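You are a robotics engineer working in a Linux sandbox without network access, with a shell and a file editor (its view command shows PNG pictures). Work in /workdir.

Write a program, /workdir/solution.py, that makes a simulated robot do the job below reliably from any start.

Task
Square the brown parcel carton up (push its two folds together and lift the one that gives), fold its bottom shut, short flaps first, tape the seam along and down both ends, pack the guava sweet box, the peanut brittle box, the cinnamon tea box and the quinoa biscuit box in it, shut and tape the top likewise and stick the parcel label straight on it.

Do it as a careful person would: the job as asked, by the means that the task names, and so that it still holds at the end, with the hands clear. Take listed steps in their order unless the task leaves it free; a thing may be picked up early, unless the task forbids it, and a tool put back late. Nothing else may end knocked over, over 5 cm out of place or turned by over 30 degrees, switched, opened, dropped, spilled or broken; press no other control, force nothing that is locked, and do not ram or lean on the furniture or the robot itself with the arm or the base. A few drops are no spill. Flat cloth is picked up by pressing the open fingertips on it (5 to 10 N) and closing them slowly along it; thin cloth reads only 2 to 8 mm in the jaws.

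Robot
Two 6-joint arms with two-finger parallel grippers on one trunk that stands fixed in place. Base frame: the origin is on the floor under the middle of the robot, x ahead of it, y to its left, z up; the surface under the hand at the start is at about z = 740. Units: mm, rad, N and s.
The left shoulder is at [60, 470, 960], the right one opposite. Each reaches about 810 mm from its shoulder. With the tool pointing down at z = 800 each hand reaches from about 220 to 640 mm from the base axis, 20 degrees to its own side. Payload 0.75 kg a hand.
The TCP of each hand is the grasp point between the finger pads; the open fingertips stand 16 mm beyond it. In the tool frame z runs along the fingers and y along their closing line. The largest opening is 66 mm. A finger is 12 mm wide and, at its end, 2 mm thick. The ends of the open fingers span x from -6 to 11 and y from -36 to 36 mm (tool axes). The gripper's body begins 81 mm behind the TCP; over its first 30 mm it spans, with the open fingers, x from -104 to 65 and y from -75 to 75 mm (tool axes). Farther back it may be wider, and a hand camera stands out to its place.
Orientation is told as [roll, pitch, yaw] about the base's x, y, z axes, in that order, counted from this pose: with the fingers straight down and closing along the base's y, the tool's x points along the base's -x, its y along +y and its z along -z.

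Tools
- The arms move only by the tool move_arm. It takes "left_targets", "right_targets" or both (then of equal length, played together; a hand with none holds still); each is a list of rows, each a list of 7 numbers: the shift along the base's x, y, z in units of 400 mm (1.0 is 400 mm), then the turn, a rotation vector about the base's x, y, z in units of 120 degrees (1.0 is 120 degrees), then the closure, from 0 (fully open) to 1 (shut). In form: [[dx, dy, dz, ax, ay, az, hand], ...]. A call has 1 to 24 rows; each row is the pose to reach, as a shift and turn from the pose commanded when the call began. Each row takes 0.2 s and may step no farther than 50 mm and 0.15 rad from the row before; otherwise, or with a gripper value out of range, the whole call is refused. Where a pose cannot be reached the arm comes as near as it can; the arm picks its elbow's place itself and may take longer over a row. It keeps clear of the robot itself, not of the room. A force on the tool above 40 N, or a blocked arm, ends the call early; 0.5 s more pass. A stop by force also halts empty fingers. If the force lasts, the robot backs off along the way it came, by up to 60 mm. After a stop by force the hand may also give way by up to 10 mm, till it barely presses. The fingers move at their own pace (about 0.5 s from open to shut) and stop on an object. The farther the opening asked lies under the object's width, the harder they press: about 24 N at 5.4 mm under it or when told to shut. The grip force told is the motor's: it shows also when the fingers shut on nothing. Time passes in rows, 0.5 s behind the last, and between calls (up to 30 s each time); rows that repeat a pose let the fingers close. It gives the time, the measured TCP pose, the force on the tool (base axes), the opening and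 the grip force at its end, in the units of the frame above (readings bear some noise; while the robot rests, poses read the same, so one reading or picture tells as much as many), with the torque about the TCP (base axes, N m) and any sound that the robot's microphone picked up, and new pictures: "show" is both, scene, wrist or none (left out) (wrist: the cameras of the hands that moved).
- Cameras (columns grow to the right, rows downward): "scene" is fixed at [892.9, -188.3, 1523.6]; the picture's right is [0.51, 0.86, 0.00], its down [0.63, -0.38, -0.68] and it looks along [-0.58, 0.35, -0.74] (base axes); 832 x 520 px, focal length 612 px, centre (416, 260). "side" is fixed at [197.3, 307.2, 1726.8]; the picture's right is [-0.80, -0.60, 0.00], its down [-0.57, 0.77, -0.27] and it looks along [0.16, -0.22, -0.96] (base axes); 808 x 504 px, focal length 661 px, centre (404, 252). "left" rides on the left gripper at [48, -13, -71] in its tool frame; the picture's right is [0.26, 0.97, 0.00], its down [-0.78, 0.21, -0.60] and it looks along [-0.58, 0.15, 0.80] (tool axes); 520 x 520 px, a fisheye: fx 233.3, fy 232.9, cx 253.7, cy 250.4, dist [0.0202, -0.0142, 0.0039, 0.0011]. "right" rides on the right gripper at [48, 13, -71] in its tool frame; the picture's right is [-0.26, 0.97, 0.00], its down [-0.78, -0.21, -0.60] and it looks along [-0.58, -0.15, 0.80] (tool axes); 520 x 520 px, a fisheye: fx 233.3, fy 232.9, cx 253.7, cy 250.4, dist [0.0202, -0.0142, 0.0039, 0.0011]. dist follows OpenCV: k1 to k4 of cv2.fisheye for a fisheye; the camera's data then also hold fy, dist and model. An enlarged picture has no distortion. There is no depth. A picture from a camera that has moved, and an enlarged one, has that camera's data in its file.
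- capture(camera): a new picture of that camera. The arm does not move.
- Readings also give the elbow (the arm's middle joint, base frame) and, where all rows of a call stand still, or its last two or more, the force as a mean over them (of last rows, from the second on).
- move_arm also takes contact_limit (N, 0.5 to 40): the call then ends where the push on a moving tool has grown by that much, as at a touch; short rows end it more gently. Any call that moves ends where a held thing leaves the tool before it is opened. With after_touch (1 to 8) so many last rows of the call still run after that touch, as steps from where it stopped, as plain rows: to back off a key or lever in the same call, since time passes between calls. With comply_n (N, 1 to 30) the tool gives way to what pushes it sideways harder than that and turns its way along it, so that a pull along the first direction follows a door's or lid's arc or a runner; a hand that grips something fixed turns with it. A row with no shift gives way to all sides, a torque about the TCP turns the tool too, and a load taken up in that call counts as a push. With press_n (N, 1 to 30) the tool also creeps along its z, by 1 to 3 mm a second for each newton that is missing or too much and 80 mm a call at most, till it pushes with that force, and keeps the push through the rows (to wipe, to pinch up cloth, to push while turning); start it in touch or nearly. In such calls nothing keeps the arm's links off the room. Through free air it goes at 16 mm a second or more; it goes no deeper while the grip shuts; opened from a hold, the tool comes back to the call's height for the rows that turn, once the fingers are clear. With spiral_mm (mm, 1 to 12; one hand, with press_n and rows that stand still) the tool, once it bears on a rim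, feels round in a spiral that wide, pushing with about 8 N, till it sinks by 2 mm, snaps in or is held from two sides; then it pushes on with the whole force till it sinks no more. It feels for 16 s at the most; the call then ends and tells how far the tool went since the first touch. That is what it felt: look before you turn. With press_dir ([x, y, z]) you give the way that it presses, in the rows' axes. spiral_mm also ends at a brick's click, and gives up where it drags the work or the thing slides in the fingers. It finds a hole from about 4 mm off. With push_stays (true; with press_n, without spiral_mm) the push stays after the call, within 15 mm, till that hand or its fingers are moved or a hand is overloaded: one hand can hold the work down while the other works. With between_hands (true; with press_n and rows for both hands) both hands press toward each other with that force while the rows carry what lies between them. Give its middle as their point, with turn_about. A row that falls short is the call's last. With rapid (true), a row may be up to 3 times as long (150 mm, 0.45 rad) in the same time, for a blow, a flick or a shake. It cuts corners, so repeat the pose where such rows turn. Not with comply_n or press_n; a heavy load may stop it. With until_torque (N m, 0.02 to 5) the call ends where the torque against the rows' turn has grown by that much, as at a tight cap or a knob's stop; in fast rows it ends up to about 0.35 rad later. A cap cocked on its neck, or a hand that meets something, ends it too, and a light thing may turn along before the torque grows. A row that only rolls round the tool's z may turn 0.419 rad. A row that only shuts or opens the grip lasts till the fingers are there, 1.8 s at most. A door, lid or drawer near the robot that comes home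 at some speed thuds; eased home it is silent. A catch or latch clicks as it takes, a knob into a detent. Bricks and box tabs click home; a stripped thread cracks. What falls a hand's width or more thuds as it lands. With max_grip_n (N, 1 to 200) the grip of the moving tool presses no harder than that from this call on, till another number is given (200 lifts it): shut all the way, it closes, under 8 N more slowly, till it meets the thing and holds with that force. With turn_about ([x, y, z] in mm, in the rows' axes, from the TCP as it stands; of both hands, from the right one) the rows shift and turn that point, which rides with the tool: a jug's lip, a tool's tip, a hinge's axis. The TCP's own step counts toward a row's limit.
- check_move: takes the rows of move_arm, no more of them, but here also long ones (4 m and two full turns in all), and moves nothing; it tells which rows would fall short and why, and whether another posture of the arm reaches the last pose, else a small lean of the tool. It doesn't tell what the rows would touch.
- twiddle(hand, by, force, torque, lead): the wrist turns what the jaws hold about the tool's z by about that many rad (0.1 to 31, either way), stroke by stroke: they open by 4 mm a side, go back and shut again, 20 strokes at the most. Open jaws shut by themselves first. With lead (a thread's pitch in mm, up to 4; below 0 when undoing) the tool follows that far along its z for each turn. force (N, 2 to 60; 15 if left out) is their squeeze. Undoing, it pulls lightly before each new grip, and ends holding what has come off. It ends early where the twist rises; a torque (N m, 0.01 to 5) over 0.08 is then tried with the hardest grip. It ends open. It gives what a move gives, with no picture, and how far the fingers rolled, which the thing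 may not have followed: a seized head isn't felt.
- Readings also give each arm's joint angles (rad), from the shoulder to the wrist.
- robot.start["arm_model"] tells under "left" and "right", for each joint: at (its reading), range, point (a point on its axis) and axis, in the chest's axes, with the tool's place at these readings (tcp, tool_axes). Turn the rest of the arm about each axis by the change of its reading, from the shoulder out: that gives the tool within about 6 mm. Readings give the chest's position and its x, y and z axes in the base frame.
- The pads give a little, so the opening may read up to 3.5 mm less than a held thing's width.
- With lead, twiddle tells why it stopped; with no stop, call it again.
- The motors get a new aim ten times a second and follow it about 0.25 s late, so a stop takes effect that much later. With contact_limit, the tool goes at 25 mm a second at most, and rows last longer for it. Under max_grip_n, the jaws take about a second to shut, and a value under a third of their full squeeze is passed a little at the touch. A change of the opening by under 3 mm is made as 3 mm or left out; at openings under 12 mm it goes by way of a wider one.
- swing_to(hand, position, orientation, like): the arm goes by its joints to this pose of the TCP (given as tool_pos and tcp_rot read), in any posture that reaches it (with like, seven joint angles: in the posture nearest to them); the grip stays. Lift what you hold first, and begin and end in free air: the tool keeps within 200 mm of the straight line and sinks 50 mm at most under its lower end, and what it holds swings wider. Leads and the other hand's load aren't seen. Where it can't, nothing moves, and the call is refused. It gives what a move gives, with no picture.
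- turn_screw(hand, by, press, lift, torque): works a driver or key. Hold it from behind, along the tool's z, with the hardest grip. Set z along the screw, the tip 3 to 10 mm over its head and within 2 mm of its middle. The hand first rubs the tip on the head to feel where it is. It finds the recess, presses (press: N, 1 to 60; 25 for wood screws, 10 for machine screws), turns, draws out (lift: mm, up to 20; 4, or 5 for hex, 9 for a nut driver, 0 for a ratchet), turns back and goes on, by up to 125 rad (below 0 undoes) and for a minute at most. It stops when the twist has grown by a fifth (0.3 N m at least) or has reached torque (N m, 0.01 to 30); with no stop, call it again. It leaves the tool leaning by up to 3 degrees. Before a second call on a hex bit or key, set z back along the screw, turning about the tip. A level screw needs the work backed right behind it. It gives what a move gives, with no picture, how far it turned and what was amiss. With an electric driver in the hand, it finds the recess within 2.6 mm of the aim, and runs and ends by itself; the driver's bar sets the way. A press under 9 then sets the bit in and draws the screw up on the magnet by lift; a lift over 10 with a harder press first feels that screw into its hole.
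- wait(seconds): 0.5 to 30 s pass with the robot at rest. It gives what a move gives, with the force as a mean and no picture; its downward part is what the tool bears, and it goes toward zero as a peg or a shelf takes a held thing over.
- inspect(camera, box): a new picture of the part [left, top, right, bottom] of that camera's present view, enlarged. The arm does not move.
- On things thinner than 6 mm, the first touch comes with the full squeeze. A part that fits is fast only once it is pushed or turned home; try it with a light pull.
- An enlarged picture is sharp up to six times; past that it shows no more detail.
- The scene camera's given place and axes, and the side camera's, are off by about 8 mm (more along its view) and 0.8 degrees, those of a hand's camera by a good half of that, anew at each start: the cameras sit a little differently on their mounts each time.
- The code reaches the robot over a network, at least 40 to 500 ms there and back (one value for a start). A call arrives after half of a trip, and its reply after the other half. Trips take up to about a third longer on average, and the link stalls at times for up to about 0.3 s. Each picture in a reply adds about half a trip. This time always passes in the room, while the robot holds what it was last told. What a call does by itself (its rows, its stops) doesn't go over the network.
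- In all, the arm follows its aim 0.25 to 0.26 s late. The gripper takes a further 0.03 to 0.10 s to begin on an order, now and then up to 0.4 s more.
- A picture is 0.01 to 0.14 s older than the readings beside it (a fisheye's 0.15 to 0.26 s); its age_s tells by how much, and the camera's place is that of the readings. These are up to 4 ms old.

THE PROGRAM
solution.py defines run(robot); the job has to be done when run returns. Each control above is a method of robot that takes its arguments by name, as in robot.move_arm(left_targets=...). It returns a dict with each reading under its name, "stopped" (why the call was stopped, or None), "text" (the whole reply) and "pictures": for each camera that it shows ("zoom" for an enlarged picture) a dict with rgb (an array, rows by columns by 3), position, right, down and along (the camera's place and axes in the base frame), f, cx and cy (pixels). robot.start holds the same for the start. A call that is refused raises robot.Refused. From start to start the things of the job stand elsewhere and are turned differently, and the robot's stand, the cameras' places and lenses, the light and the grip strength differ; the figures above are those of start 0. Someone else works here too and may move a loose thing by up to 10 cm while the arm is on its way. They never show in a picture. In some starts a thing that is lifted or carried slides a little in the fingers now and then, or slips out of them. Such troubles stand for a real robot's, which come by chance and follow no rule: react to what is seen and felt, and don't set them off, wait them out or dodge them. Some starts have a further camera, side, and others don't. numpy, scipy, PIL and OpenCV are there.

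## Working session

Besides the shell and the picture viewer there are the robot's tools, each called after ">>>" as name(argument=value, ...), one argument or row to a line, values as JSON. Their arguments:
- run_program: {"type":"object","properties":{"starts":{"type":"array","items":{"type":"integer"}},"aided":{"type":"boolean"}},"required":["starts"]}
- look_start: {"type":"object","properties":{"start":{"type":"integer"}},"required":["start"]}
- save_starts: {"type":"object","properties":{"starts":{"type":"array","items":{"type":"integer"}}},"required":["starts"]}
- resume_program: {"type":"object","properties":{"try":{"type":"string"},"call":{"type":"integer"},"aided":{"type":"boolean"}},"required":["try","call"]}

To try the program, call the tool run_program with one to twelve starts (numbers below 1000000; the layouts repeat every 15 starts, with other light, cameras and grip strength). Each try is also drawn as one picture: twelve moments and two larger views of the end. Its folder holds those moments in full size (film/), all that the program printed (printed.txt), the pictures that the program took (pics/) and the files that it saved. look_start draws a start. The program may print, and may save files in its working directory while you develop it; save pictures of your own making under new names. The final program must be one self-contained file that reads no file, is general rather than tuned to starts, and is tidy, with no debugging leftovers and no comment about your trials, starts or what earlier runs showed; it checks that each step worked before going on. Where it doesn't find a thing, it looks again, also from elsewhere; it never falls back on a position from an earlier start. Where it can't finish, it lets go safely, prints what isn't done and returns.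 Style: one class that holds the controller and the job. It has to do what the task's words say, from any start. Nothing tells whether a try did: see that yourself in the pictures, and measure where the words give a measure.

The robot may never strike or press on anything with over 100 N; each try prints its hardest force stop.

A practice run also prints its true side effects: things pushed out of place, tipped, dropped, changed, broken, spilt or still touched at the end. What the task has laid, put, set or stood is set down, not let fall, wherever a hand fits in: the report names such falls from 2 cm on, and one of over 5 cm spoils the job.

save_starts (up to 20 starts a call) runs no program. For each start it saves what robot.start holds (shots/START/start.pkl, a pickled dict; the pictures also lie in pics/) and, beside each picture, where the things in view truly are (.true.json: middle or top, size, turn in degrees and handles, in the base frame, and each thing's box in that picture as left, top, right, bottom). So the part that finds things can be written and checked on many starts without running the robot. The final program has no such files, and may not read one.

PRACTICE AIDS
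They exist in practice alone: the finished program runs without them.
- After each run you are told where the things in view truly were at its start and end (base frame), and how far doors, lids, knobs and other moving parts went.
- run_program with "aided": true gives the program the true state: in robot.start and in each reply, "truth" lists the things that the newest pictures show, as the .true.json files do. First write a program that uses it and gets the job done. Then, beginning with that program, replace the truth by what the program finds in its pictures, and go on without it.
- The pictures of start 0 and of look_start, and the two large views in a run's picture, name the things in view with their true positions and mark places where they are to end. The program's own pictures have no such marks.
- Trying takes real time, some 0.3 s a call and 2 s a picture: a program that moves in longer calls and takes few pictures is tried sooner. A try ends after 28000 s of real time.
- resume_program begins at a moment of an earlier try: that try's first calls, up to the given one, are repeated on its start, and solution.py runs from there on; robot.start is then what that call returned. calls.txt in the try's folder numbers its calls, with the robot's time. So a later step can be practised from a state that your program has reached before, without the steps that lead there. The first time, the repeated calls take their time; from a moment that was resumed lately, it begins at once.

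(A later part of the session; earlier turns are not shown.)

```bash
cd /workdir; cat src/15_sight.py src/20_survey.py src/60_run.py
```

```text
    # ------------------------------------------------------------------ finding things

    def unhidden(self, view):
        """The rays of a view's pixels in the base frame, and which pixels the arms leave free."""
        if "free" not in view:
            rows, columns = view["rgb"].shape[:2]
            pixels = np.stack(np.meshgrid(np.arange(columns), np.arange(rows)), -1)
            rays = (camera_rays(view, pixels) @ view["R"].T).astype(np.float32)
            free = (np.linalg.norm(pixels - view["centre"], axis=-1) < 1.1 * view["focal"][0])
            for hand, q, grip in view["arms"]:
                for *centre, radius in self.balls(hand, q + self.zero[hand], grip, loaded=hand != view["hand"]):
                    way = centre - view["p"]
                    distance = np.linalg.norm(way)
                    if distance > radius + 22:
                        free &= rays @ way.astype(np.float32) < np.sqrt(distance ** 2 - (radius + 2) ** 2)
            view["rays"], view["free"] = rays, free
        return view["rays"], view["free"]

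    def balance(self, hand, views):
        """Takes a camera's colour cast from the grey table, the coolest of the common colours on it."""
        spots = np.stack(np.meshgrid(np.arange(350, 600, 10.0), np.arange(-500, 800, 10.0), TABLE), -1).reshape(-1, 3)
        colours = []
        for view in views:
            columns, rows = np.clip(project(view, spots), 0, len(view["rgb"]) - 1).astype(int).T
            colours += [c / c.mean() for c in view["rgb"][rows, columns][self.unhidden(view)[1][rows, columns]]
                        if 60 < c.min() and c.max() < 235]
        colours.sort(key=lambda c: c[0] / c[2])
        self.tint[hand] = np.median(colours[len(colours) // 10:len(colours) * 4 // 10], 0)

    def evidence(self, view, colour):
        """For each pixel, how far it speaks for (up to 1) or against (down to -1) a colour; glare says nothing."""
        rgb, free = cv2.GaussianBlur(view["rgb"].astype(np.float32), (0, 0), 0.7), self.unhidden(view)[1]
        if colour is None:
            return np.clip((rgb.min(2) - 225) / 10, -1, 1) * free
        cast = 1 + (self.tint[view["hand"]] - 1) * np.clip((255 - rgb) / 90, 0, 1)
        hue, saturation, value = cv2.split(cv2.cvtColor((rgb / cast).astype(np.float32), cv2.COLOR_RGB2HSV))
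        match = np.minimum((colour[1] - np.abs(wrap(hue - colour[0]))) / 4, (saturation - colour[2]) / 0.1)
        return np.clip(match, np.clip((rgb.min(2) - 220) / 20, -1, 0), 1) * np.clip((value - 20) / 25, 0, 1) * free

    def learn(self, view, faces):
        """The same, from the colours that a view has just inside and just outside the outline of some faces."""
        mask, free = self.silhouette(view, faces), self.unhidden(view)[1]
        depth = cv2.distanceTransform(mask, cv2.DIST_L2, 3) - cv2.distanceTransform(1 - mask, cv2.DIST_L2, 3)
        bins = (np.sqrt(view["rgb"] / 256) * 32).astype(int) @ (1024, 32, 1)
        inside, outside = (ndimage.gaussian_filter(np.bincount(bins[zone & free], minlength=32 ** 3)
                                                   .reshape(32, 32, 32) / (np.sum(zone & free) + 50), 0.7).ravel()
                           for zone in ((depth > 2) & (depth < 40), (depth < -2) & (depth > -18)))
        return ((inside - outside) / (inside + outside + 1e-4))[bins].astype(np.float32) * free

    @staticmethod
    def silhouette(view, faces):
        mask = np.zeros(view["rgb"].shape[:2], np.uint8)
        for face in np.round(16 * np.clip(project(view, faces), -500, 1000)).astype(np.int32):
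            cv2.fillPoly(mask, [face], 1, shift=4)
        return mask

    def agreement(self, views, maps, faces):
        """The evidence inside the silhouettes of some faces."""
        masks = (self.silhouette(view, faces) for view in views)
        return sum(cv2.mean(evidence, mask)[0] * cv2.countNonZero(mask) for evidence, mask in zip(maps, masks))

    def sharpness(self, views, maps, faces):
        """How clearly the outline of some faces shows: 1 at best, 0 or less where it doesn't."""
        contrast, length = 0.0, 150.0
        for view, evidence in zip(views, maps):
            mask, brush = self.silhouette(view, faces), np.ones((9, 9), np.uint8)
            band = 2.0 * mask - cv2.erode(mask, brush) - cv2.dilate(mask, brush)
            contrast, length = contrast + (band * evidence).sum(), length + np.abs(band * evidence).sum()
        return contrast / length

    @staticmethod
    def climb(merit, start, steps, finest):
        """The nearest maximum of a function, by trying steps that are halved in turn."""
        best, steps = (merit(start), start), np.diag(steps)
        while steps[0, 0] >= finest:
            before = best[0]
            for step in steps:
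                best = max([best] + [(merit(x), x) for x in (best[1] + step, best[1] - step)], key=first)
            if best[0] <= before:
                steps = steps / 2
        return best

    def search(self, views, maps, shape, near, radius):
        """The place in a circle at which a shape fits best, as seen from above."""
        cell, reach = 5.0, np.linalg.norm(shape[..., :2], axis=-1).max() + 20
        half, count = int(reach / cell), int((radius + reach) / cell)
        x, y = np.meshgrid(*(c + cell * np.arange(-count, count + 1) for c in near[:2]))
        plane = np.stack([x, y, np.full_like(x, TABLE + shape[..., 2].max())], -1)
        seen = [cv2.remap(evidence, project(view, plane).astype(np.float32), None, cv2.INTER_LINEAR)
                for view, evidence in zip(views, maps)]
        above = sum(seen) / (sum(map(np.abs, seen)) + 0.5)
        allowed, found = np.hypot(x - near[0], y - near[1]) <= radius, []
        for yaw in range(-90, 90, 9):
            template = np.zeros((2 * half + 1,) * 2, np.uint8)
            for face in np.round(placed((0, 0, yaw), shape)[..., :2] / cell + half).astype(np.int32):
                cv2.fillPoly(template, [face], 1)
            ring = cv2.dilate(template, np.ones((7, 7), np.uint8)) - template
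            score = cv2.filter2D(above, -1, template / template.sum() - 0.6 * ring / ring.sum()) - 9 * ~allowed
            found.append((score.max(), x.flat[score.argmax()], y.flat[score.argmax()], yaw))
        return vec(*max(found)[1:])

    def fit(self, views, maps, shapes, starts):
        """Where one of some shapes agrees best with the evidence, and which."""
        return max(((*self.climb(lambda place: self.agreement(views, maps, placed(place, shape)),
                                 start, vec(4, 4, 2), 0.25), index)
                    for index, shape in enumerate(shapes) for start in starts), key=first)[1:]

    def refine(self, views, shapes, place, index=0):
        """Fits anew with the colours that a shape has at a place; also tells how clearly its outline shows."""
        maps = [self.learn(view, placed(place, shapes[index])) for view in views]
        place, index = self.fit(views, maps, shapes, [place])
        return place, index, self.sharpness(views, maps, placed(place, shapes[index]))

    def find(self, name, views, shapes, radius=130.0):
        """Finds a thing around its noted place and tells which of some shapes it has; None if it doesn't show."""
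        maps, near = [self.evidence(view, COLOURS[name]) for view in views], self.places[name]
        place, index = self.fit(views, maps, shapes, [near, self.search(views, maps, self.shapes[name], near, radius)])
        faces = placed(place, shapes[index])
        self.share = (self.agreement(views, [np.maximum(evidence, 0) for evidence in maps], faces)
                 / (self.agreement(views, [np.abs(evidence) for evidence in maps], faces) + 200))
        place, index, self.quality = self.refine(views, shapes, place, index)
        if self.quality < 0.45 or self.share < 0.2:
            return None
        self.note(name, vec(*place[:2], near[2] + wrap(place[2] - near[2], 180)), shapes[index])
        return index

    def note(self, name, place, shape):
        self.places[name], self.shapes[name] = vec(*place), shape
        self.things[name] = [bounds(place, part) for part in BULK.get(name, [shape])]

    def watch(self, hand, target, distance=330.0, way=None, leans=(25, 40, 55, 10)):
        """Takes a hand to where its camera sees a point well."""
        way = bearing(target - self.shoulder(hand)) if way is None else way

        def path(form):
            R = slanted(form[1], way + form[0], 180)
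            return [reaching(target - form[2] * R[:, 2], R, CAMERA, grip=OPEN)]

        forms = product((0, 20, -20, 45, -45), leans, (distance, distance + 60))
        self.travel(hand, self.choose(hand, path, forms, 25.0, grip=OPEN, fingers=True))

    def locate(self, name, shapes=None, hands=HANDS):
        """Looks for a thing, from other sides and farther off if need be, and tells which shape it has."""
        target, near = self.things[name][0].centre, 180 + 0.9 * np.linalg.norm(self.things[name][0].half)
        for swing in (0, 35, -35):
            for h in hands:
                self.watch(h, target, near + 2 * abs(swing), bearing(target - self.shoulder(h)) + swing)
            index = self.find(name, [self.look(h) for h in hands], shapes or [self.shapes[name]], 130 + 4 * abs(swing))
            if index is not None:
                return index
        raise Trouble(f"the {name} cannot be found")

    def confirm(self, name, hands):
        """A last look from close by, which tells a thing's place. Raises Trouble if it seems to have moved,
        unless it seemed just so before and has been found in the old place since."""
        place, shape, views = self.places[name], self.shapes[name], [self.look(h) for h in hands]
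        lost, seen = self.find(name, views, [shape]) is None, self.places[name]
        before, now = placed(place, shape), placed(seen, shape)
        if not lost and np.abs(now - before).max() <= 4 + 0.07 * np.abs(shape).max():
            self.note(name, place, shape)
            return seen
        maps = [self.evidence(view, COLOURS[name]) for view in views]
        if lost or self.agreement(views, maps, before) < 0.93 * self.agreement(views, maps, now):
            last, self.doubt = self.doubt, np.r_[place[:2], seen[:2]]
            if np.any(np.abs(self.doubt - last) > vec(6, 6, 20, 20)):
                raise Trouble(f"the {name} seems to have moved")
        self.note(name, place, shape)
        return place

    # ------------------------------------------------------------------ survey

    def tour(self):
        """Looks at the table with both hands from many sides and calibrates on those pictures."""
        self.move(*(Step(vec(330, -300 * side_of(h), 1040), DOWN, joints=True) for h in HANDS))
        for h in HANDS:
            self.sync(h)
        views = []
        for pair in zip(*TOUR.values()):
            self.move(*(Step(vec(x, y, z), turn(np.cross(heading(way), Z), lean) @ turn(Z, spin) @ DOWN, joints=True)
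                        for x, y, z, lean, way, spin in pair), dwell=2)
            views += [self.look(h) for h in HANDS]
        if self.calibrate(views) < 300:
            raise Trouble("the cameras' pictures do not fit together")
        for h in HANDS:
            self.aim[h] = self.aim[h] + self.zero[h]
            self.balance(h, [view for view in views if view["hand"] == h])
        return views

    def survey(self):
        """Finds all things of the job."""
        views = self.tour()
        wanted = [("carton", tube_shape(2), 200, "left"), ("gun", GUN_HANDLE, 500, "left"),
                  ("label", label_shape(LABEL_HEIGHT), 0, "right")]
        for name, shape, y, hand in wanted + [(name, goods_shape(name, BOARD), -130, "right") for name in GOODS]:
            self.note(name, (440, y, 0), shape)
            if self.find(name, views, [shape], 330) is None:
                self.locate(name, hands=[hand])
        self.keep_off(max(625.0, 15 + placed(self.places["carton"], self.shapes["carton"])[..., 0].max()))
        places = np.array([self.places[name] for name in GOODS])
        yaw = bearing(sum(heading(2 * place[2]) for place in places)) / 2
        self.note("board", (*places[:, :2].mean(0), yaw), block((-110, -85, 0), (110, 85, BOARD)))
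        self.table_edge = min(placed(place, self.shapes[name])[..., 0].min() for name, place in self.places.items())
        return True

    def free_space(self, name, place, shape):
        """How far a shape at a place stays from all other things."""
        points = placed(place, shape).reshape(-1, 3)
        return min(distance_to(boxes, points).min() for other, boxes in self.things.items()
                   if other not in (name, "table"))

    # ------------------------------------------------------------------ the job

    def grasp(self, hand, name, least, most, origin=None, **options):
        self.move(**{hand: Step(grip=SHUT)}, dwell=6, **options)
        if not least <= self.width(hand) <= most:
            raise Trouble(f"the {hand} hand has missed the {name}")
        self.holding[hand] = Held(name, self.width(hand), least, -self.aimed(hand)[1][2], origin)
        if origin:
            self.forget(hand)

    def release(self, hand, grip):
        self.holding.pop(hand, None)
        self.load[hand] = np.zeros((0, 4))
        self.move(**{hand: Step(grip=grip)}, dwell=3, max_grip_n=200)
        self.forget(hand)

    def lose(self, hand):
        """Notes that a thing has fallen from a hand; it is to be looked for under that hand, which rises clear."""
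        held, self.load[hand], p = self.holding.pop(hand), np.zeros((0, 4)), self.pose(hand)[0]
        if held.origin:
            self.note(held.name, (*p[:2], self.places[held.name][2]), self.shapes[held.name])
            with suppress(Trouble):
                self.move(**{hand: Step(vec(*p[:2], max(p[2], TABLE + 210)), push=0 * Z)}, pace=20)
        self.forget(hand)

    def put_back(self, hand):
        """Sets what a hand holds down where it was taken."""
        name, width, _, _, (above, grasp) = self.holding[hand]
        self.travel(hand, [above._replace(grip=None), grasp])
        self.move(**{hand: grasp._replace(p=grasp.p + Z, push=0 * Z)}, pace=6, dwell=2)
        self.release(hand, max(OPEN, 1 - (width + 24) / 66))
        self.move(**{hand: above._replace(grip=None)}, pace=15)
        self.note(name, self.places[name], self.shapes[name])

    def make_way(self, hand):
        self.travel(hand, [Step(vec(300, -400 * side_of(hand), 1100), DOWN, None if hand in self.holding else OPEN)])

    def withdraw(self):
        """After a mishap: the hands go back the way they came, and put back what they still hold."""
        if self.has("left", "gun"):
            self.put_back("left")
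        trail, self.trail = self.trail, []
        self.holding = {h: held for h, held in self.holding.items() if held.origin or held.name == "label"}
        for rows in reversed(trail):
            for h, path in rows.items():
                grips = np.minimum.accumulate([self.grip[h]] + [self.grip[h] if h in self.holding else grip
                                                                for _, grip, _ in path[::-1]])
                rows[h] = [(q, grip, push) for (q, _, push), grip in zip(path[::-1], grips[1:])]
            try:
                self.play_all({h: path + path[-1:] * 2 for h, path in rows.items()}, {})
            finally:
                self.trail = []
        for h, held in list(self.holding.items()):
            if held.origin:
                self.put_back(h)

    def until(self, step, tries):
        """Repeats a step till it tells that its work is done."""
        reason, mishaps = "it does not come out right", 0
        while tries > 0 and mishaps < 7:
            try:
                if self.upset:
                    self.withdraw()
                self.upset = False
                if step():
                    return
                tries -= 1
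            except Trouble as trouble:
                reason, mishaps, self.upset = str(trouble), mishaps + 1, True
                self.mishap()
        raise Trouble(reason)

    def mishap(self):
        pass

    def steps(self):
        """What has to be done, the step that does it and how often that may be taken."""
        def shut(end):
            return [(f"fold the {end}'s short flaps", self.fold_short, 6),
                    *((f"crease the {end}'s {h} flap", lambda h=h: self.crease_short(h), 3) for h in HANDS),
                    (f"fold the {end}'s long flaps", self.fold_long, 6), (f"tape the {end}", self.tape, 5),
                    ("put the tape gun back", self.gun_back, 3)]

        return [("find the things", self.survey, 2), ("square the carton", self.square, 10),
                ("stand it bottom up", lambda: self.stand_up(tube_shape(84), INVERTED, STATION), 5), *shut("bottom"),
                ("lay it on its side", self.tip_over, 4),
                ("stand it upright", lambda: self.stand_up(tube_shape(90, 179.0), UPRIGHT, PACKING), 5),
                *((f"pack the {name}", lambda name=name: self.pack(name), 8) for name in GOODS), *shut("top"),
                ("take the label", self.take_label, 3), ("lay it on the top", self.lay_label, 1),
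                ("stick it on straight", self.press_label, 2)]

    def work(self):
        steps = self.steps()
        for done, (what, step, tries) in enumerate(steps):
            try:
                self.until(step, tries)
            except Trouble as trouble:
                print(f"Could not {what}, since {trouble}.")
                if step != self.gun_back:
                    print("Not done:", "; ".join(what for what, *_ in steps[done:]))
                    break
        self.finish()

    def finish(self):
        """Lets go of what is still held and takes the hands clear."""
        for ending in (self.withdraw, lambda: self.make_way("left"), lambda: self.make_way("right")):
            with suppress(Trouble):
                ending()


def run(robot):
    ParcelPacker(robot).work()
```

```bash
cd /workdir; cat src/30_carton.py
```

```text
    # ------------------------------------------------------------------ squaring and turning the carton

    def touch(self, point, R, push=None, grip=None, spot=TIP, place=None):
        """A waypoint that is told in the carton's frame, with heights from its rim."""
        place = self.places["carton"] if place is None else place
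        M = turn(Z, place[2])
        return reaching(placed(place, point + self.rim * Z), M @ R, spot, grip=grip,
                        push=None if push is None else M @ push)

    def square(self):
        """Brings the flat carton to where both hands get at its folds, and opens it. Tells whether it is square."""
        angles = (*range(2, 30, 3), *range(32, 99, 6)) if self.squeezed else (2,)
        angle = angles[self.locate("carton", [tube_shape(a) for a in angles])]
        if angle > 78:
            return True
        place, shape = self.places["carton"], self.shapes["carton"]

        def room(hand, spot, beat=-3.0):
            gap, forms = 10 + 3 * side_of(hand), product((0, -30, 30), (90, -90))
            poses = [(angle, 0, gap, 55), (angle, 0, gap, -8 * (hand == "right")),
                     *((more, 0) for more in (30, 55, 90, 140) if more > angle)]
            return self.roomiest(hand, lambda form: [self.at_fold(hand, form, spot, *pose) for pose in poses], forms,
                                 12.0, beat, skip=("carton", "table", *HANDS), grip=SHUT, fingers=True)

        def inboard(spot):
            """How far the folds stay from the table's edge, and the carton from the robot."""
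            return min(spot[0] - 190 * abs(np.sin(np.radians(spot[2]))) - self.table_edge + 12, (spot[0] - 365) / 3)

        rooms, forms = zip(*(room(h, place) for h in HANDS))
        best = min(*rooms, inboard(place)) + 3, None
        if angle < 16 and best[0] < 10:
            spots = np.array(list(product(range(385, 461, 15), range(170, 320, 10), (-33, -25, -15, -5, 5, 15))), float)
            for spot in spots[np.argsort(np.linalg.norm((spots - place) * vec(1, 1, 4), axis=1))]:
                sweep = (place + (spot - place) * f for f in (0.5, 0.75, 1))
                score = min(12, inboard(spot), *(self.free_space("carton", there, shape) + 5 for there in sweep))
                for h in HANDS:
                    score = min(score, room(h, spot, best[0])[0]) if score > best[0] else score
                best = max(best, (score, spot), key=first)
        if best[1] is not None:
            self.slide(best[1])
        elif None in forms:
            raise Trouble("the hands have no room at the carton's folds")
        else:
            self.push_folds(angle, forms)
        return False

    def slide(self, goal):
        """Slides the flat carton between two fingertips to a place, or part of the way if they have no room for more."""
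        place = self.places["carton"]

        def path(hand, share, x, form):
            inward, steps = side_of(hand) * Y, []
            for f, gap, up, force in ((0, 10, 70, 0), (0, 9, 8, 0), (0, 7, 0, 0), (0, -3, 0, 0), (0, 0, 0, 6), (0.33, 0, 0, 6),
                                      (0.67, 0, 0, 6), (1, 0, 0, 6), (1, 0, 0, 0), (1, 8, 2, 0), (1, 10, 70, 0)):
                now = place + (goal - place) * f * share
                steps.append(self.touch(vec(x, 0, up + 4 + 1.5 * side_of(hand)) - (186 + gap) * inward,
                                        turn(Z, -now[2]) @ slanted(*form), force * inward, SHUT, place=now))
            return steps

        best = -3.0, None, None
        for share, x in product((1, 0.5), (-15, -55, -95)):
            found = [self.roomiest(h, lambda form: path(h, share, x, form),
                                   product((28, 15, 42, 56), side_of(h) * vec(90, 60, 30, 0), (180, 135, 225, 90, 270, 0)),
                                   skip=("carton", *HANDS), grip=SHUT) for h in HANDS]
            room = min(map(first, found))
            if room > best[0]:
                best = room, share, [path(h, share, x, form) for h, (_, form) in zip(HANDS, found)]
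            if room >= 8:
                break
        _, share, paths = best
        if paths is None:
            raise Trouble("the hands have no room to slide the carton")
        for h, steps in zip(HANDS, paths):
            self.travel(h, steps)
        self.confirm("carton", HANDS)
        self.move(*(steps[1] for steps in paths), pace=15)
        self.move(*(steps[2:-1] for steps in paths), pace=7)
        self.move(*(steps[-1] for steps in paths))
        self.note("carton", place + (goal - place) * share, self.shapes["carton"])

    def at_fold(self, hand, form, place, angle, force, gap=0.0, rise=0.0):
        """The waypoint at which a hand's fingertips press on its fold, with the walls at an angle (degrees).
        They meet it at the very crease, or the flat carton would lock; as it opens, it hangs from the right one.
        Past the square the left fold is lifted. Form is the hand's skew and roll."""
        wall, skew = min(angle, 90), form[0] * np.interp(angle, (30, 80), (1, 0))
        c, s = np.cos(np.radians(wall)), np.sin(np.radians(wall))
        gap += abs(skew) / 20
        lift = np.interp(angle, (20, 45, 95, 120), (0, 6, 6, 1))
        left, right = vec(0, 112 + 75 * c + gap, 0.5), vec(0, -112 - 75 * c - gap + lift / 3, 3.8 + 150 * s + lift)
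        left = vec(0, -108, 4) + turn(X, angle - wall) @ (left - vec(0, -108, 4))
        way, shift = unit(right - left), vec(0, DRIFT * (c - 1), rise)
        if hand == "left":
            R = slanted(np.interp(angle, (40, 85), (32, 45)), skew - 90, -form[1])
            return self.touch(left + shift, R, force * (way if angle > 90 else -Y), SHUT, place=place)
        return self.touch(right + shift, slanted(28 + 0.42 * wall, skew + 90, form[1]), -force * way, SHUT, place=place)

    def push_folds(self, start, forms):
        """Pushes the two folds together, lifts the right one, and bends on so far that the walls spring back square."""
        place = self.places["carton"] - 6 * heading(self.places["carton"][2] + 90)

        def way(hand, *poses):
            return [self.at_fold(hand, forms[hand == "right"], place, max(angle, start), *more) for angle, *more in poses]

        def both(*poses, **options):
            self.move(*(way(h, *poses) for h in HANDS), **options)

        for h, gap in zip(HANDS, (13, 7)):
            self.travel(h, way(h, (2, 0, gap, 55), (2, 0), (30, 0), (55, 0), (90, 0), (140, 0)))
        self.confirm("carton", HANDS)
        self.squeezed = True
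        if start == 2:
            self.feel_table("right", *way("right", (2, 0, 7, 20), (2, 0, 7, -8.3)))
        self.settle("right", *way("right", (2, 0, 0, 20), (2, 0)))
        self.move(way("left", (2, 0, 13, 8)), pace=15)
        self.move(way("left", (2, 0, 12), (2, 0, -3)), pace=3, dwell=2)
        if start < 30:
            both((2, 4), (2, 8), dwell=4)
            both((5, 8), (6, 12), (6, 14), (11, 14), pace=2, dwell=1)
        both((20, 12), (30, 9), (45, 7), pace=7, dwell=1)
        if abs((self.lag("left") - self.lag("right")) @ unit(self.pose("left")[0] - self.pose("right")[0]) - 1) > 12:
            raise Trouble("the folds do not give")
        both((55, 7), (65, 6), (75, 6), (90, 5), pace=7, dwell=1)
        both((100, 6), (110, 6), pace=7, dwell=1)
        both((120, 6), (130, 6), (140, 6), pace=7, dwell=2)
        both((130, 5), (120, 4), (110, 3), (100, 3), (90, 2), pace=7, dwell=1)
        both((90, 0, 25), (90, 0, 35, 50), pace=10)
        self.note("carton", place - DRIFT * heading(place[2] + 90), tube_shape(84))

    def raising(self, place, rim, goal):
        """The waypoints with which the left hand stands the lying carton up."""
        pinch, middle = vec(-71.5, -6 * (rim == INVERTED), 155), placed(place, 79 * Z)

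        def path(form):
            R = tool_axes(heading(form[0]), y=form[1] * Z)
            steps = [self.touch(pinch - back * R[:, 2] + up * Z, turn(heading(form[0] + 90), 9) @ R, grip=OPEN, place=place)
                     for back, up in ((66 / R[0, 2], 17), (25, 16), (0, 0))]
            level = self.touch(pinch, R, place=place)
            for f, up in ((0, 25), (0.2, 22), (0.4, 22), (0.6, 22), (0.8, 22), (1, 18), (1, -1)):
                now, tilt = place + (goal - place) * f, np.radians(90 * f)
                M = turn(Z, now[2]) @ turn(Y, 90 * f) @ turn(Z, -place[2])
                centre = placed(now, (up + (rim - 50.5) * np.sin(tilt) + 79 * np.cos(tilt)) * Z)
                steps.append(Step(centre + M @ (level.p - middle), M @ level.R))
            return steps + [Step(steps[-1].p - 95 * steps[-1].R[:, 2], steps[-1].R)]

        return self.choose("left", path, product((25, 35, 15, 0, -15, 45), (1, -1)), skip=("carton", "right"))

    def stand_up(self, lying, rim, goal):
        """Takes the lying carton by its upper near flap and stands it on its far end. Tells whether it stands."""
        standing = standing_shape(rim, 0, 0, 0, 0)
        if self.locate("carton", [lying, standing]) == 1:
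            self.rim = rim
            return True
        self.rim = 0.0
        steps = self.raising(self.places["carton"], rim, goal)
        self.make_way("right")
        self.travel("left", steps)
        self.confirm("carton", ["left"])
        self.move(steps[1:3], pace=15, dwell=2)
        self.grasp("left", "carton", 1.0, 9.0)
        self.move(steps[3], pace=6)
        self.move(steps[4:-2], pace=20, dwell=2)
        self.move(steps[-2], pace=5, dwell=2)
        self.release("left", 0.6)
        self.move(steps[-1])
        self.note("carton", goal, standing)
        return False

    def tip_over(self):
        """Lays the inverted carton on its side, open end near, between both hands. Tells whether it lies."""
        lying = tube_shape(90, 179.0)
        if self.locate("carton", [standing_shape(INVERTED, 90, 90, 90, 90), lying]) == 1:
            return True

        def path(hand, form):
            inward, steps = side_of(hand) * Y, []
            for tilt, up, gap, force in ((0, 30, 30, 0), (0, 0, 8, 0), (0, 0, 0, 9), (0, 15, 0, 9), (15, 15, 0, 9),
                                         (30, 15, 0, 9), (45, 15, 0, 9), (60, 15, 0, 9), (75, 15, 0, 9), (90, 15, 0, 9),
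                                         (90, -2, 0, 9), (90, 0, 3, 0), (90, 20, 30, 0)):
                height = up + 126.5 * np.cos(np.radians(tilt)) + 79 * np.sin(np.radians(tilt)) - INVERTED
                side = turn(Y, tilt + form[1]) @ -Z
                R = tool_axes(inward - side * np.tan(np.radians(form[0])), x=side)
                point = height * Z + turn(Y, tilt) @ vec(-44, 0, 15) - (114 + gap + form[0] / 10) * inward
                steps.append(self.touch(point, R, force * inward, 0.3, FINGERTIP * Z))
            return steps

        paths = []
        for h in HANDS:
            forms = product((0, 12), range(-45, 315, 30))
            paths.append(self.choose(h, lambda form: path(h, form), forms, skip=("carton", *HANDS), grip=0.3))
            self.travel(h, paths[-1])
        for part, pace in ((slice(1, 2), 15), (slice(2, 3), 3), (slice(3, 4), 6), (slice(4, 10), 12), (slice(10, 11), 5),
                           (slice(11, 12), 3), (slice(12, 13), 15)):
            self.move(*(steps[part] for steps in paths), pace=pace, spin=0.08, dwell=1)
        self.note("carton", self.places["carton"], lying)
        return False

    def shift_carton(self, goal, flap):
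        """Slides the standing carton to a place by a flap that stands up."""
        place, shape, out = self.places["carton"], self.shapes["carton"], vec(*FLAPS[flap], 0)
        pinch = out * vec(77, 112, 0) + 26 * Z
        way = turn(Z, -place[2]) @ vec(*(goal - place)[:2], 0)
        drag = (0.7 + 0.5 * len(self.packed)) * unit(way)

        def path(form):
            R, M = tool_axes(leaning(np.cross(Z, out), form[0]), y=form[1] * out), turn(Z, goal[2] - place[2])
            return [self.touch(pinch - 85 * R[:, 2], R, grip=0.4), self.touch(pinch, R),
                    self.touch(way + M @ pinch, M @ R, drag), self.touch(way + M @ (pinch - 85 * R[:, 2]), M @ R)]

        steps = self.choose("left", path, product((0, -20, 20), (1, -1)), skip=("carton", "right"))
        self.travel("left", steps)
        self.move(steps[1], pace=12, dwell=1)
        self.grasp("left", "carton", 1.0, 6.0)
        self.move([Step(push=steps[2].push), steps[2], Step(push=0 * Z)], pace=8, spin=0.05, dwell=1)
        self.release("left", 0.4)
        self.move(steps[3])
        self.note("carton", goal, shape)

    # ------------------------------------------------------------------ flaps

    def on(self, flap, angle, radius, R, off=1.0, along=0.0, force=0.0, down=0.0, grip=SHUT):
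        """The waypoint at which the fingertips push on a flap."""
        point, normal = on_flap(flap, angle, radius, along)
        return self.touch(point + off * normal, R, -force * normal - down * Z, grip)

    def centred(self, goal, flap):
        """Tells whether the standing carton is at a place; slides it there if not."""
        off = self.places["carton"] - goal
        if np.linalg.norm(off[:2]) < 12 and abs(off[2]) < 5:
            return True
        self.shift_carton(goal, flap)
        return False

    def fold_short(self):
        """Folds both short flaps in, each against the other's push; spread fingertips keep the carton from skewing.
        Tells whether they are folded."""
        states = ((0, 0), (45, 45), (45, 0), (0, 45))
        state = states[self.locate("carton", [standing_shape(self.rim, *angles, 0, 0) for angles in states])]
        if all(state):
            return True
        if not self.centred(STATION, "near" if state[0] else "left"):
            return False
        arc = [(angle, radius - angle / 30, 1, 2 + angle / 45) for angle, radius, _ in FLAP_ARC]
        arc = [(0, 62, 25, 0), (0, 62, 5, 0), *arc, (50, 50, 2, 0), (30, 80, 30, 0), (0, 110, 25, 0)]
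        paths = [[self.on(h, angle, radius, slanted(max(80 - angle, 60), 90 * side_of(h), 0), off, force=force, grip=0.15)
                  for angle, radius, off, force in arc] for h in HANDS]
        for h, steps in zip(HANDS, paths):
            self.travel(h, steps)
        self.move(*(steps[1:3] for steps in paths), pace=5, dwell=1)
        self.move(*(steps[3:-3] for steps in paths), pace=5, spin=0.06, dwell=2)
        self.move(*(steps[-3:] for steps in paths), pace=15)
        self.note("carton", self.places["carton"], standing_shape(self.rim, 45, 45, 0, 0))
        return False

    def crease_short(self, flap):
        """Bends a short flap on into the carton, so that it stays low: one finger pushes it, the other backs the wall."""
        self.locate("carton")
        self.make_way("right")
        steps = [self.touch(vec(35, (width / 2 - outer) * side_of(flap), up), slanted(18, 0, 180), -force * Z, 1 - width / 66)
                 for outer, width, up, force in ((125, 55, 105, 0), (125, 55, 52, 0), (123, 55, -11, 3), (118, 55, -18, 4),
                                                 (116, 47, -25, 5), (115, 39, -30, 5), (114, 31, -34, 5))]
        self.travel("left", steps)
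        self.move(steps[1], pace=20)
        self.move(steps[2], pace=7, dwell=1)
        if self.lag("left")[2] > 6:
            raise Trouble("a finger has come down on the rim")
        self.move(steps[3:], pace=6, dwell=3)
        bent = self.lag("left")[2] < 10 and self.width("left") < 38
        self.move([steps[3], steps[2], steps[0]], pace=12)
        angles = (SHORT_REST, 45 if flap == "left" else SHORT_REST)
        self.note("carton", self.places["carton"], standing_shape(self.rim, *angles, 0, 0))
        return bent

    def push_flap(self, hand, arc, share, down):
        """One hand follows a flap's arc, while the other presses down and bears a share of the push."""
        for step in arc:
            self.move(**{hand: step, HANDS[hand == "left"]: Step(push=-share * step.push * vec(1, 1, 0) - down * Z)}, pace=6)
            if np.linalg.norm(self.lag(hand)) > 22:
                raise Trouble("a long flap is jammed")

    def bending(self, angle, force=0.0, down=0.0, back=0.0, grip=None):
        """The waypoint at which the right hand has the near flap by its corner."""
        (point, normal), R = on_flap("near", angle, 56, -80), turn(Y, angle) @ slanted(78, 90, 0)
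        return self.touch(point - 2 * normal - back * R[:, 2], R, force * X - down * Z, grip)

    def fold_long(self):
        """Folds the long flaps over the short ones, which the open left fingers hold down at first.
        The near one is led by its corner and pressed toward the table meanwhile, or the carton would tip."""
        states = ((0, 0), (0, 36), (LONG_REST, 36), (LONG_REST, LONG_REST))
        shapes = [standing_shape(self.rim, SHORT_REST, SHORT_REST, *angles) for angles in states]
        far_angle, near_angle = states[self.locate("carton", shapes)]
        if near_angle == LONG_REST:
            return True
        if not far_angle and not self.centred(STATION, "far" if near_angle else "near"):
            return False
        upright, near, far = slanted(4, 0, 180), slanted(63, 60, 0), slanted(38, -114, 225)
        wedge = [self.touch(vec(47, 0, -16) - back * upright[:, 2], upright, -force * Z, grip)
                 for back, force, grip in ((125, 0, OPEN), (40, 0, OPEN), (0, 4, OPEN), (0, 0, 0.3), (125, 0, 0.3))]
        bend = [self.bending(*how) for how in BEND_ARC if how[0] >= near_angle]
        near_arc = [self.on("near", angle, radius, near, 3, -62, force) for angle, radius, force in FLAP_ARC[4:]]
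        far_arc = [self.on("far", angle, radius, far, 1, -35, force, 1) for angle, radius, force in FLAP_ARC if angle >= far_angle]
        if not near_angle:
            self.travel("left", wedge)
        self.travel("right", [self.bending(near_angle, back=70, grip=0.45), *bend])
        if not near_angle:
            self.move(wedge[1])
            self.move(wedge[2], pace=5, dwell=2)
        self.move(right=self.bending(near_angle), pace=12, dwell=1)
        self.grasp("right", "flap", 1.0, 9.0)
        self.push_flap("right", bend, 0.0, 4 * (not near_angle))
        self.note("carton", self.places["carton"], shapes[1 + bool(far_angle)])
        if not near_angle:
            self.move(wedge[3], dwell=2)
            self.move(wedge[4], pace=15)
        self.travel("left", [self.on("far", far_angle, 104, far, 14, -35), *far_arc])
        self.move([self.on("far", far_angle, radius, far, off, -35) for radius, off in ((70, 18), (62, 7))], pace=12)
        self.push_flap("left", far_arc, 1.0, 8)
        self.move(Step(push=-10 * Z), self.bending(38), pace=6, dwell=1)
        self.release("right", 0.6)
        self.move(right=self.bending(38, back=70), pace=15)
        self.travel("right", [self.on("near", 36, 58, near, 48, -62), *near_arc])
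        self.move(right=self.on("near", 36, 58, near, 12, -62), pace=12)
        self.push_flap("right", near_arc, 0.5, 10)
        self.move(Step(push=-6 * Z), Step(push=-6 * Z), dwell=2)
        self.move(*([self.on(flap, 50, 52, R, 2, along), self.on(flap, 45, 70, R, 45, along)]
                    for flap, R, along in (("far", far, -35), ("near", near, -62))), pace=10)
        self.note("carton", self.places["carton"], shapes[-1])
        return False
```

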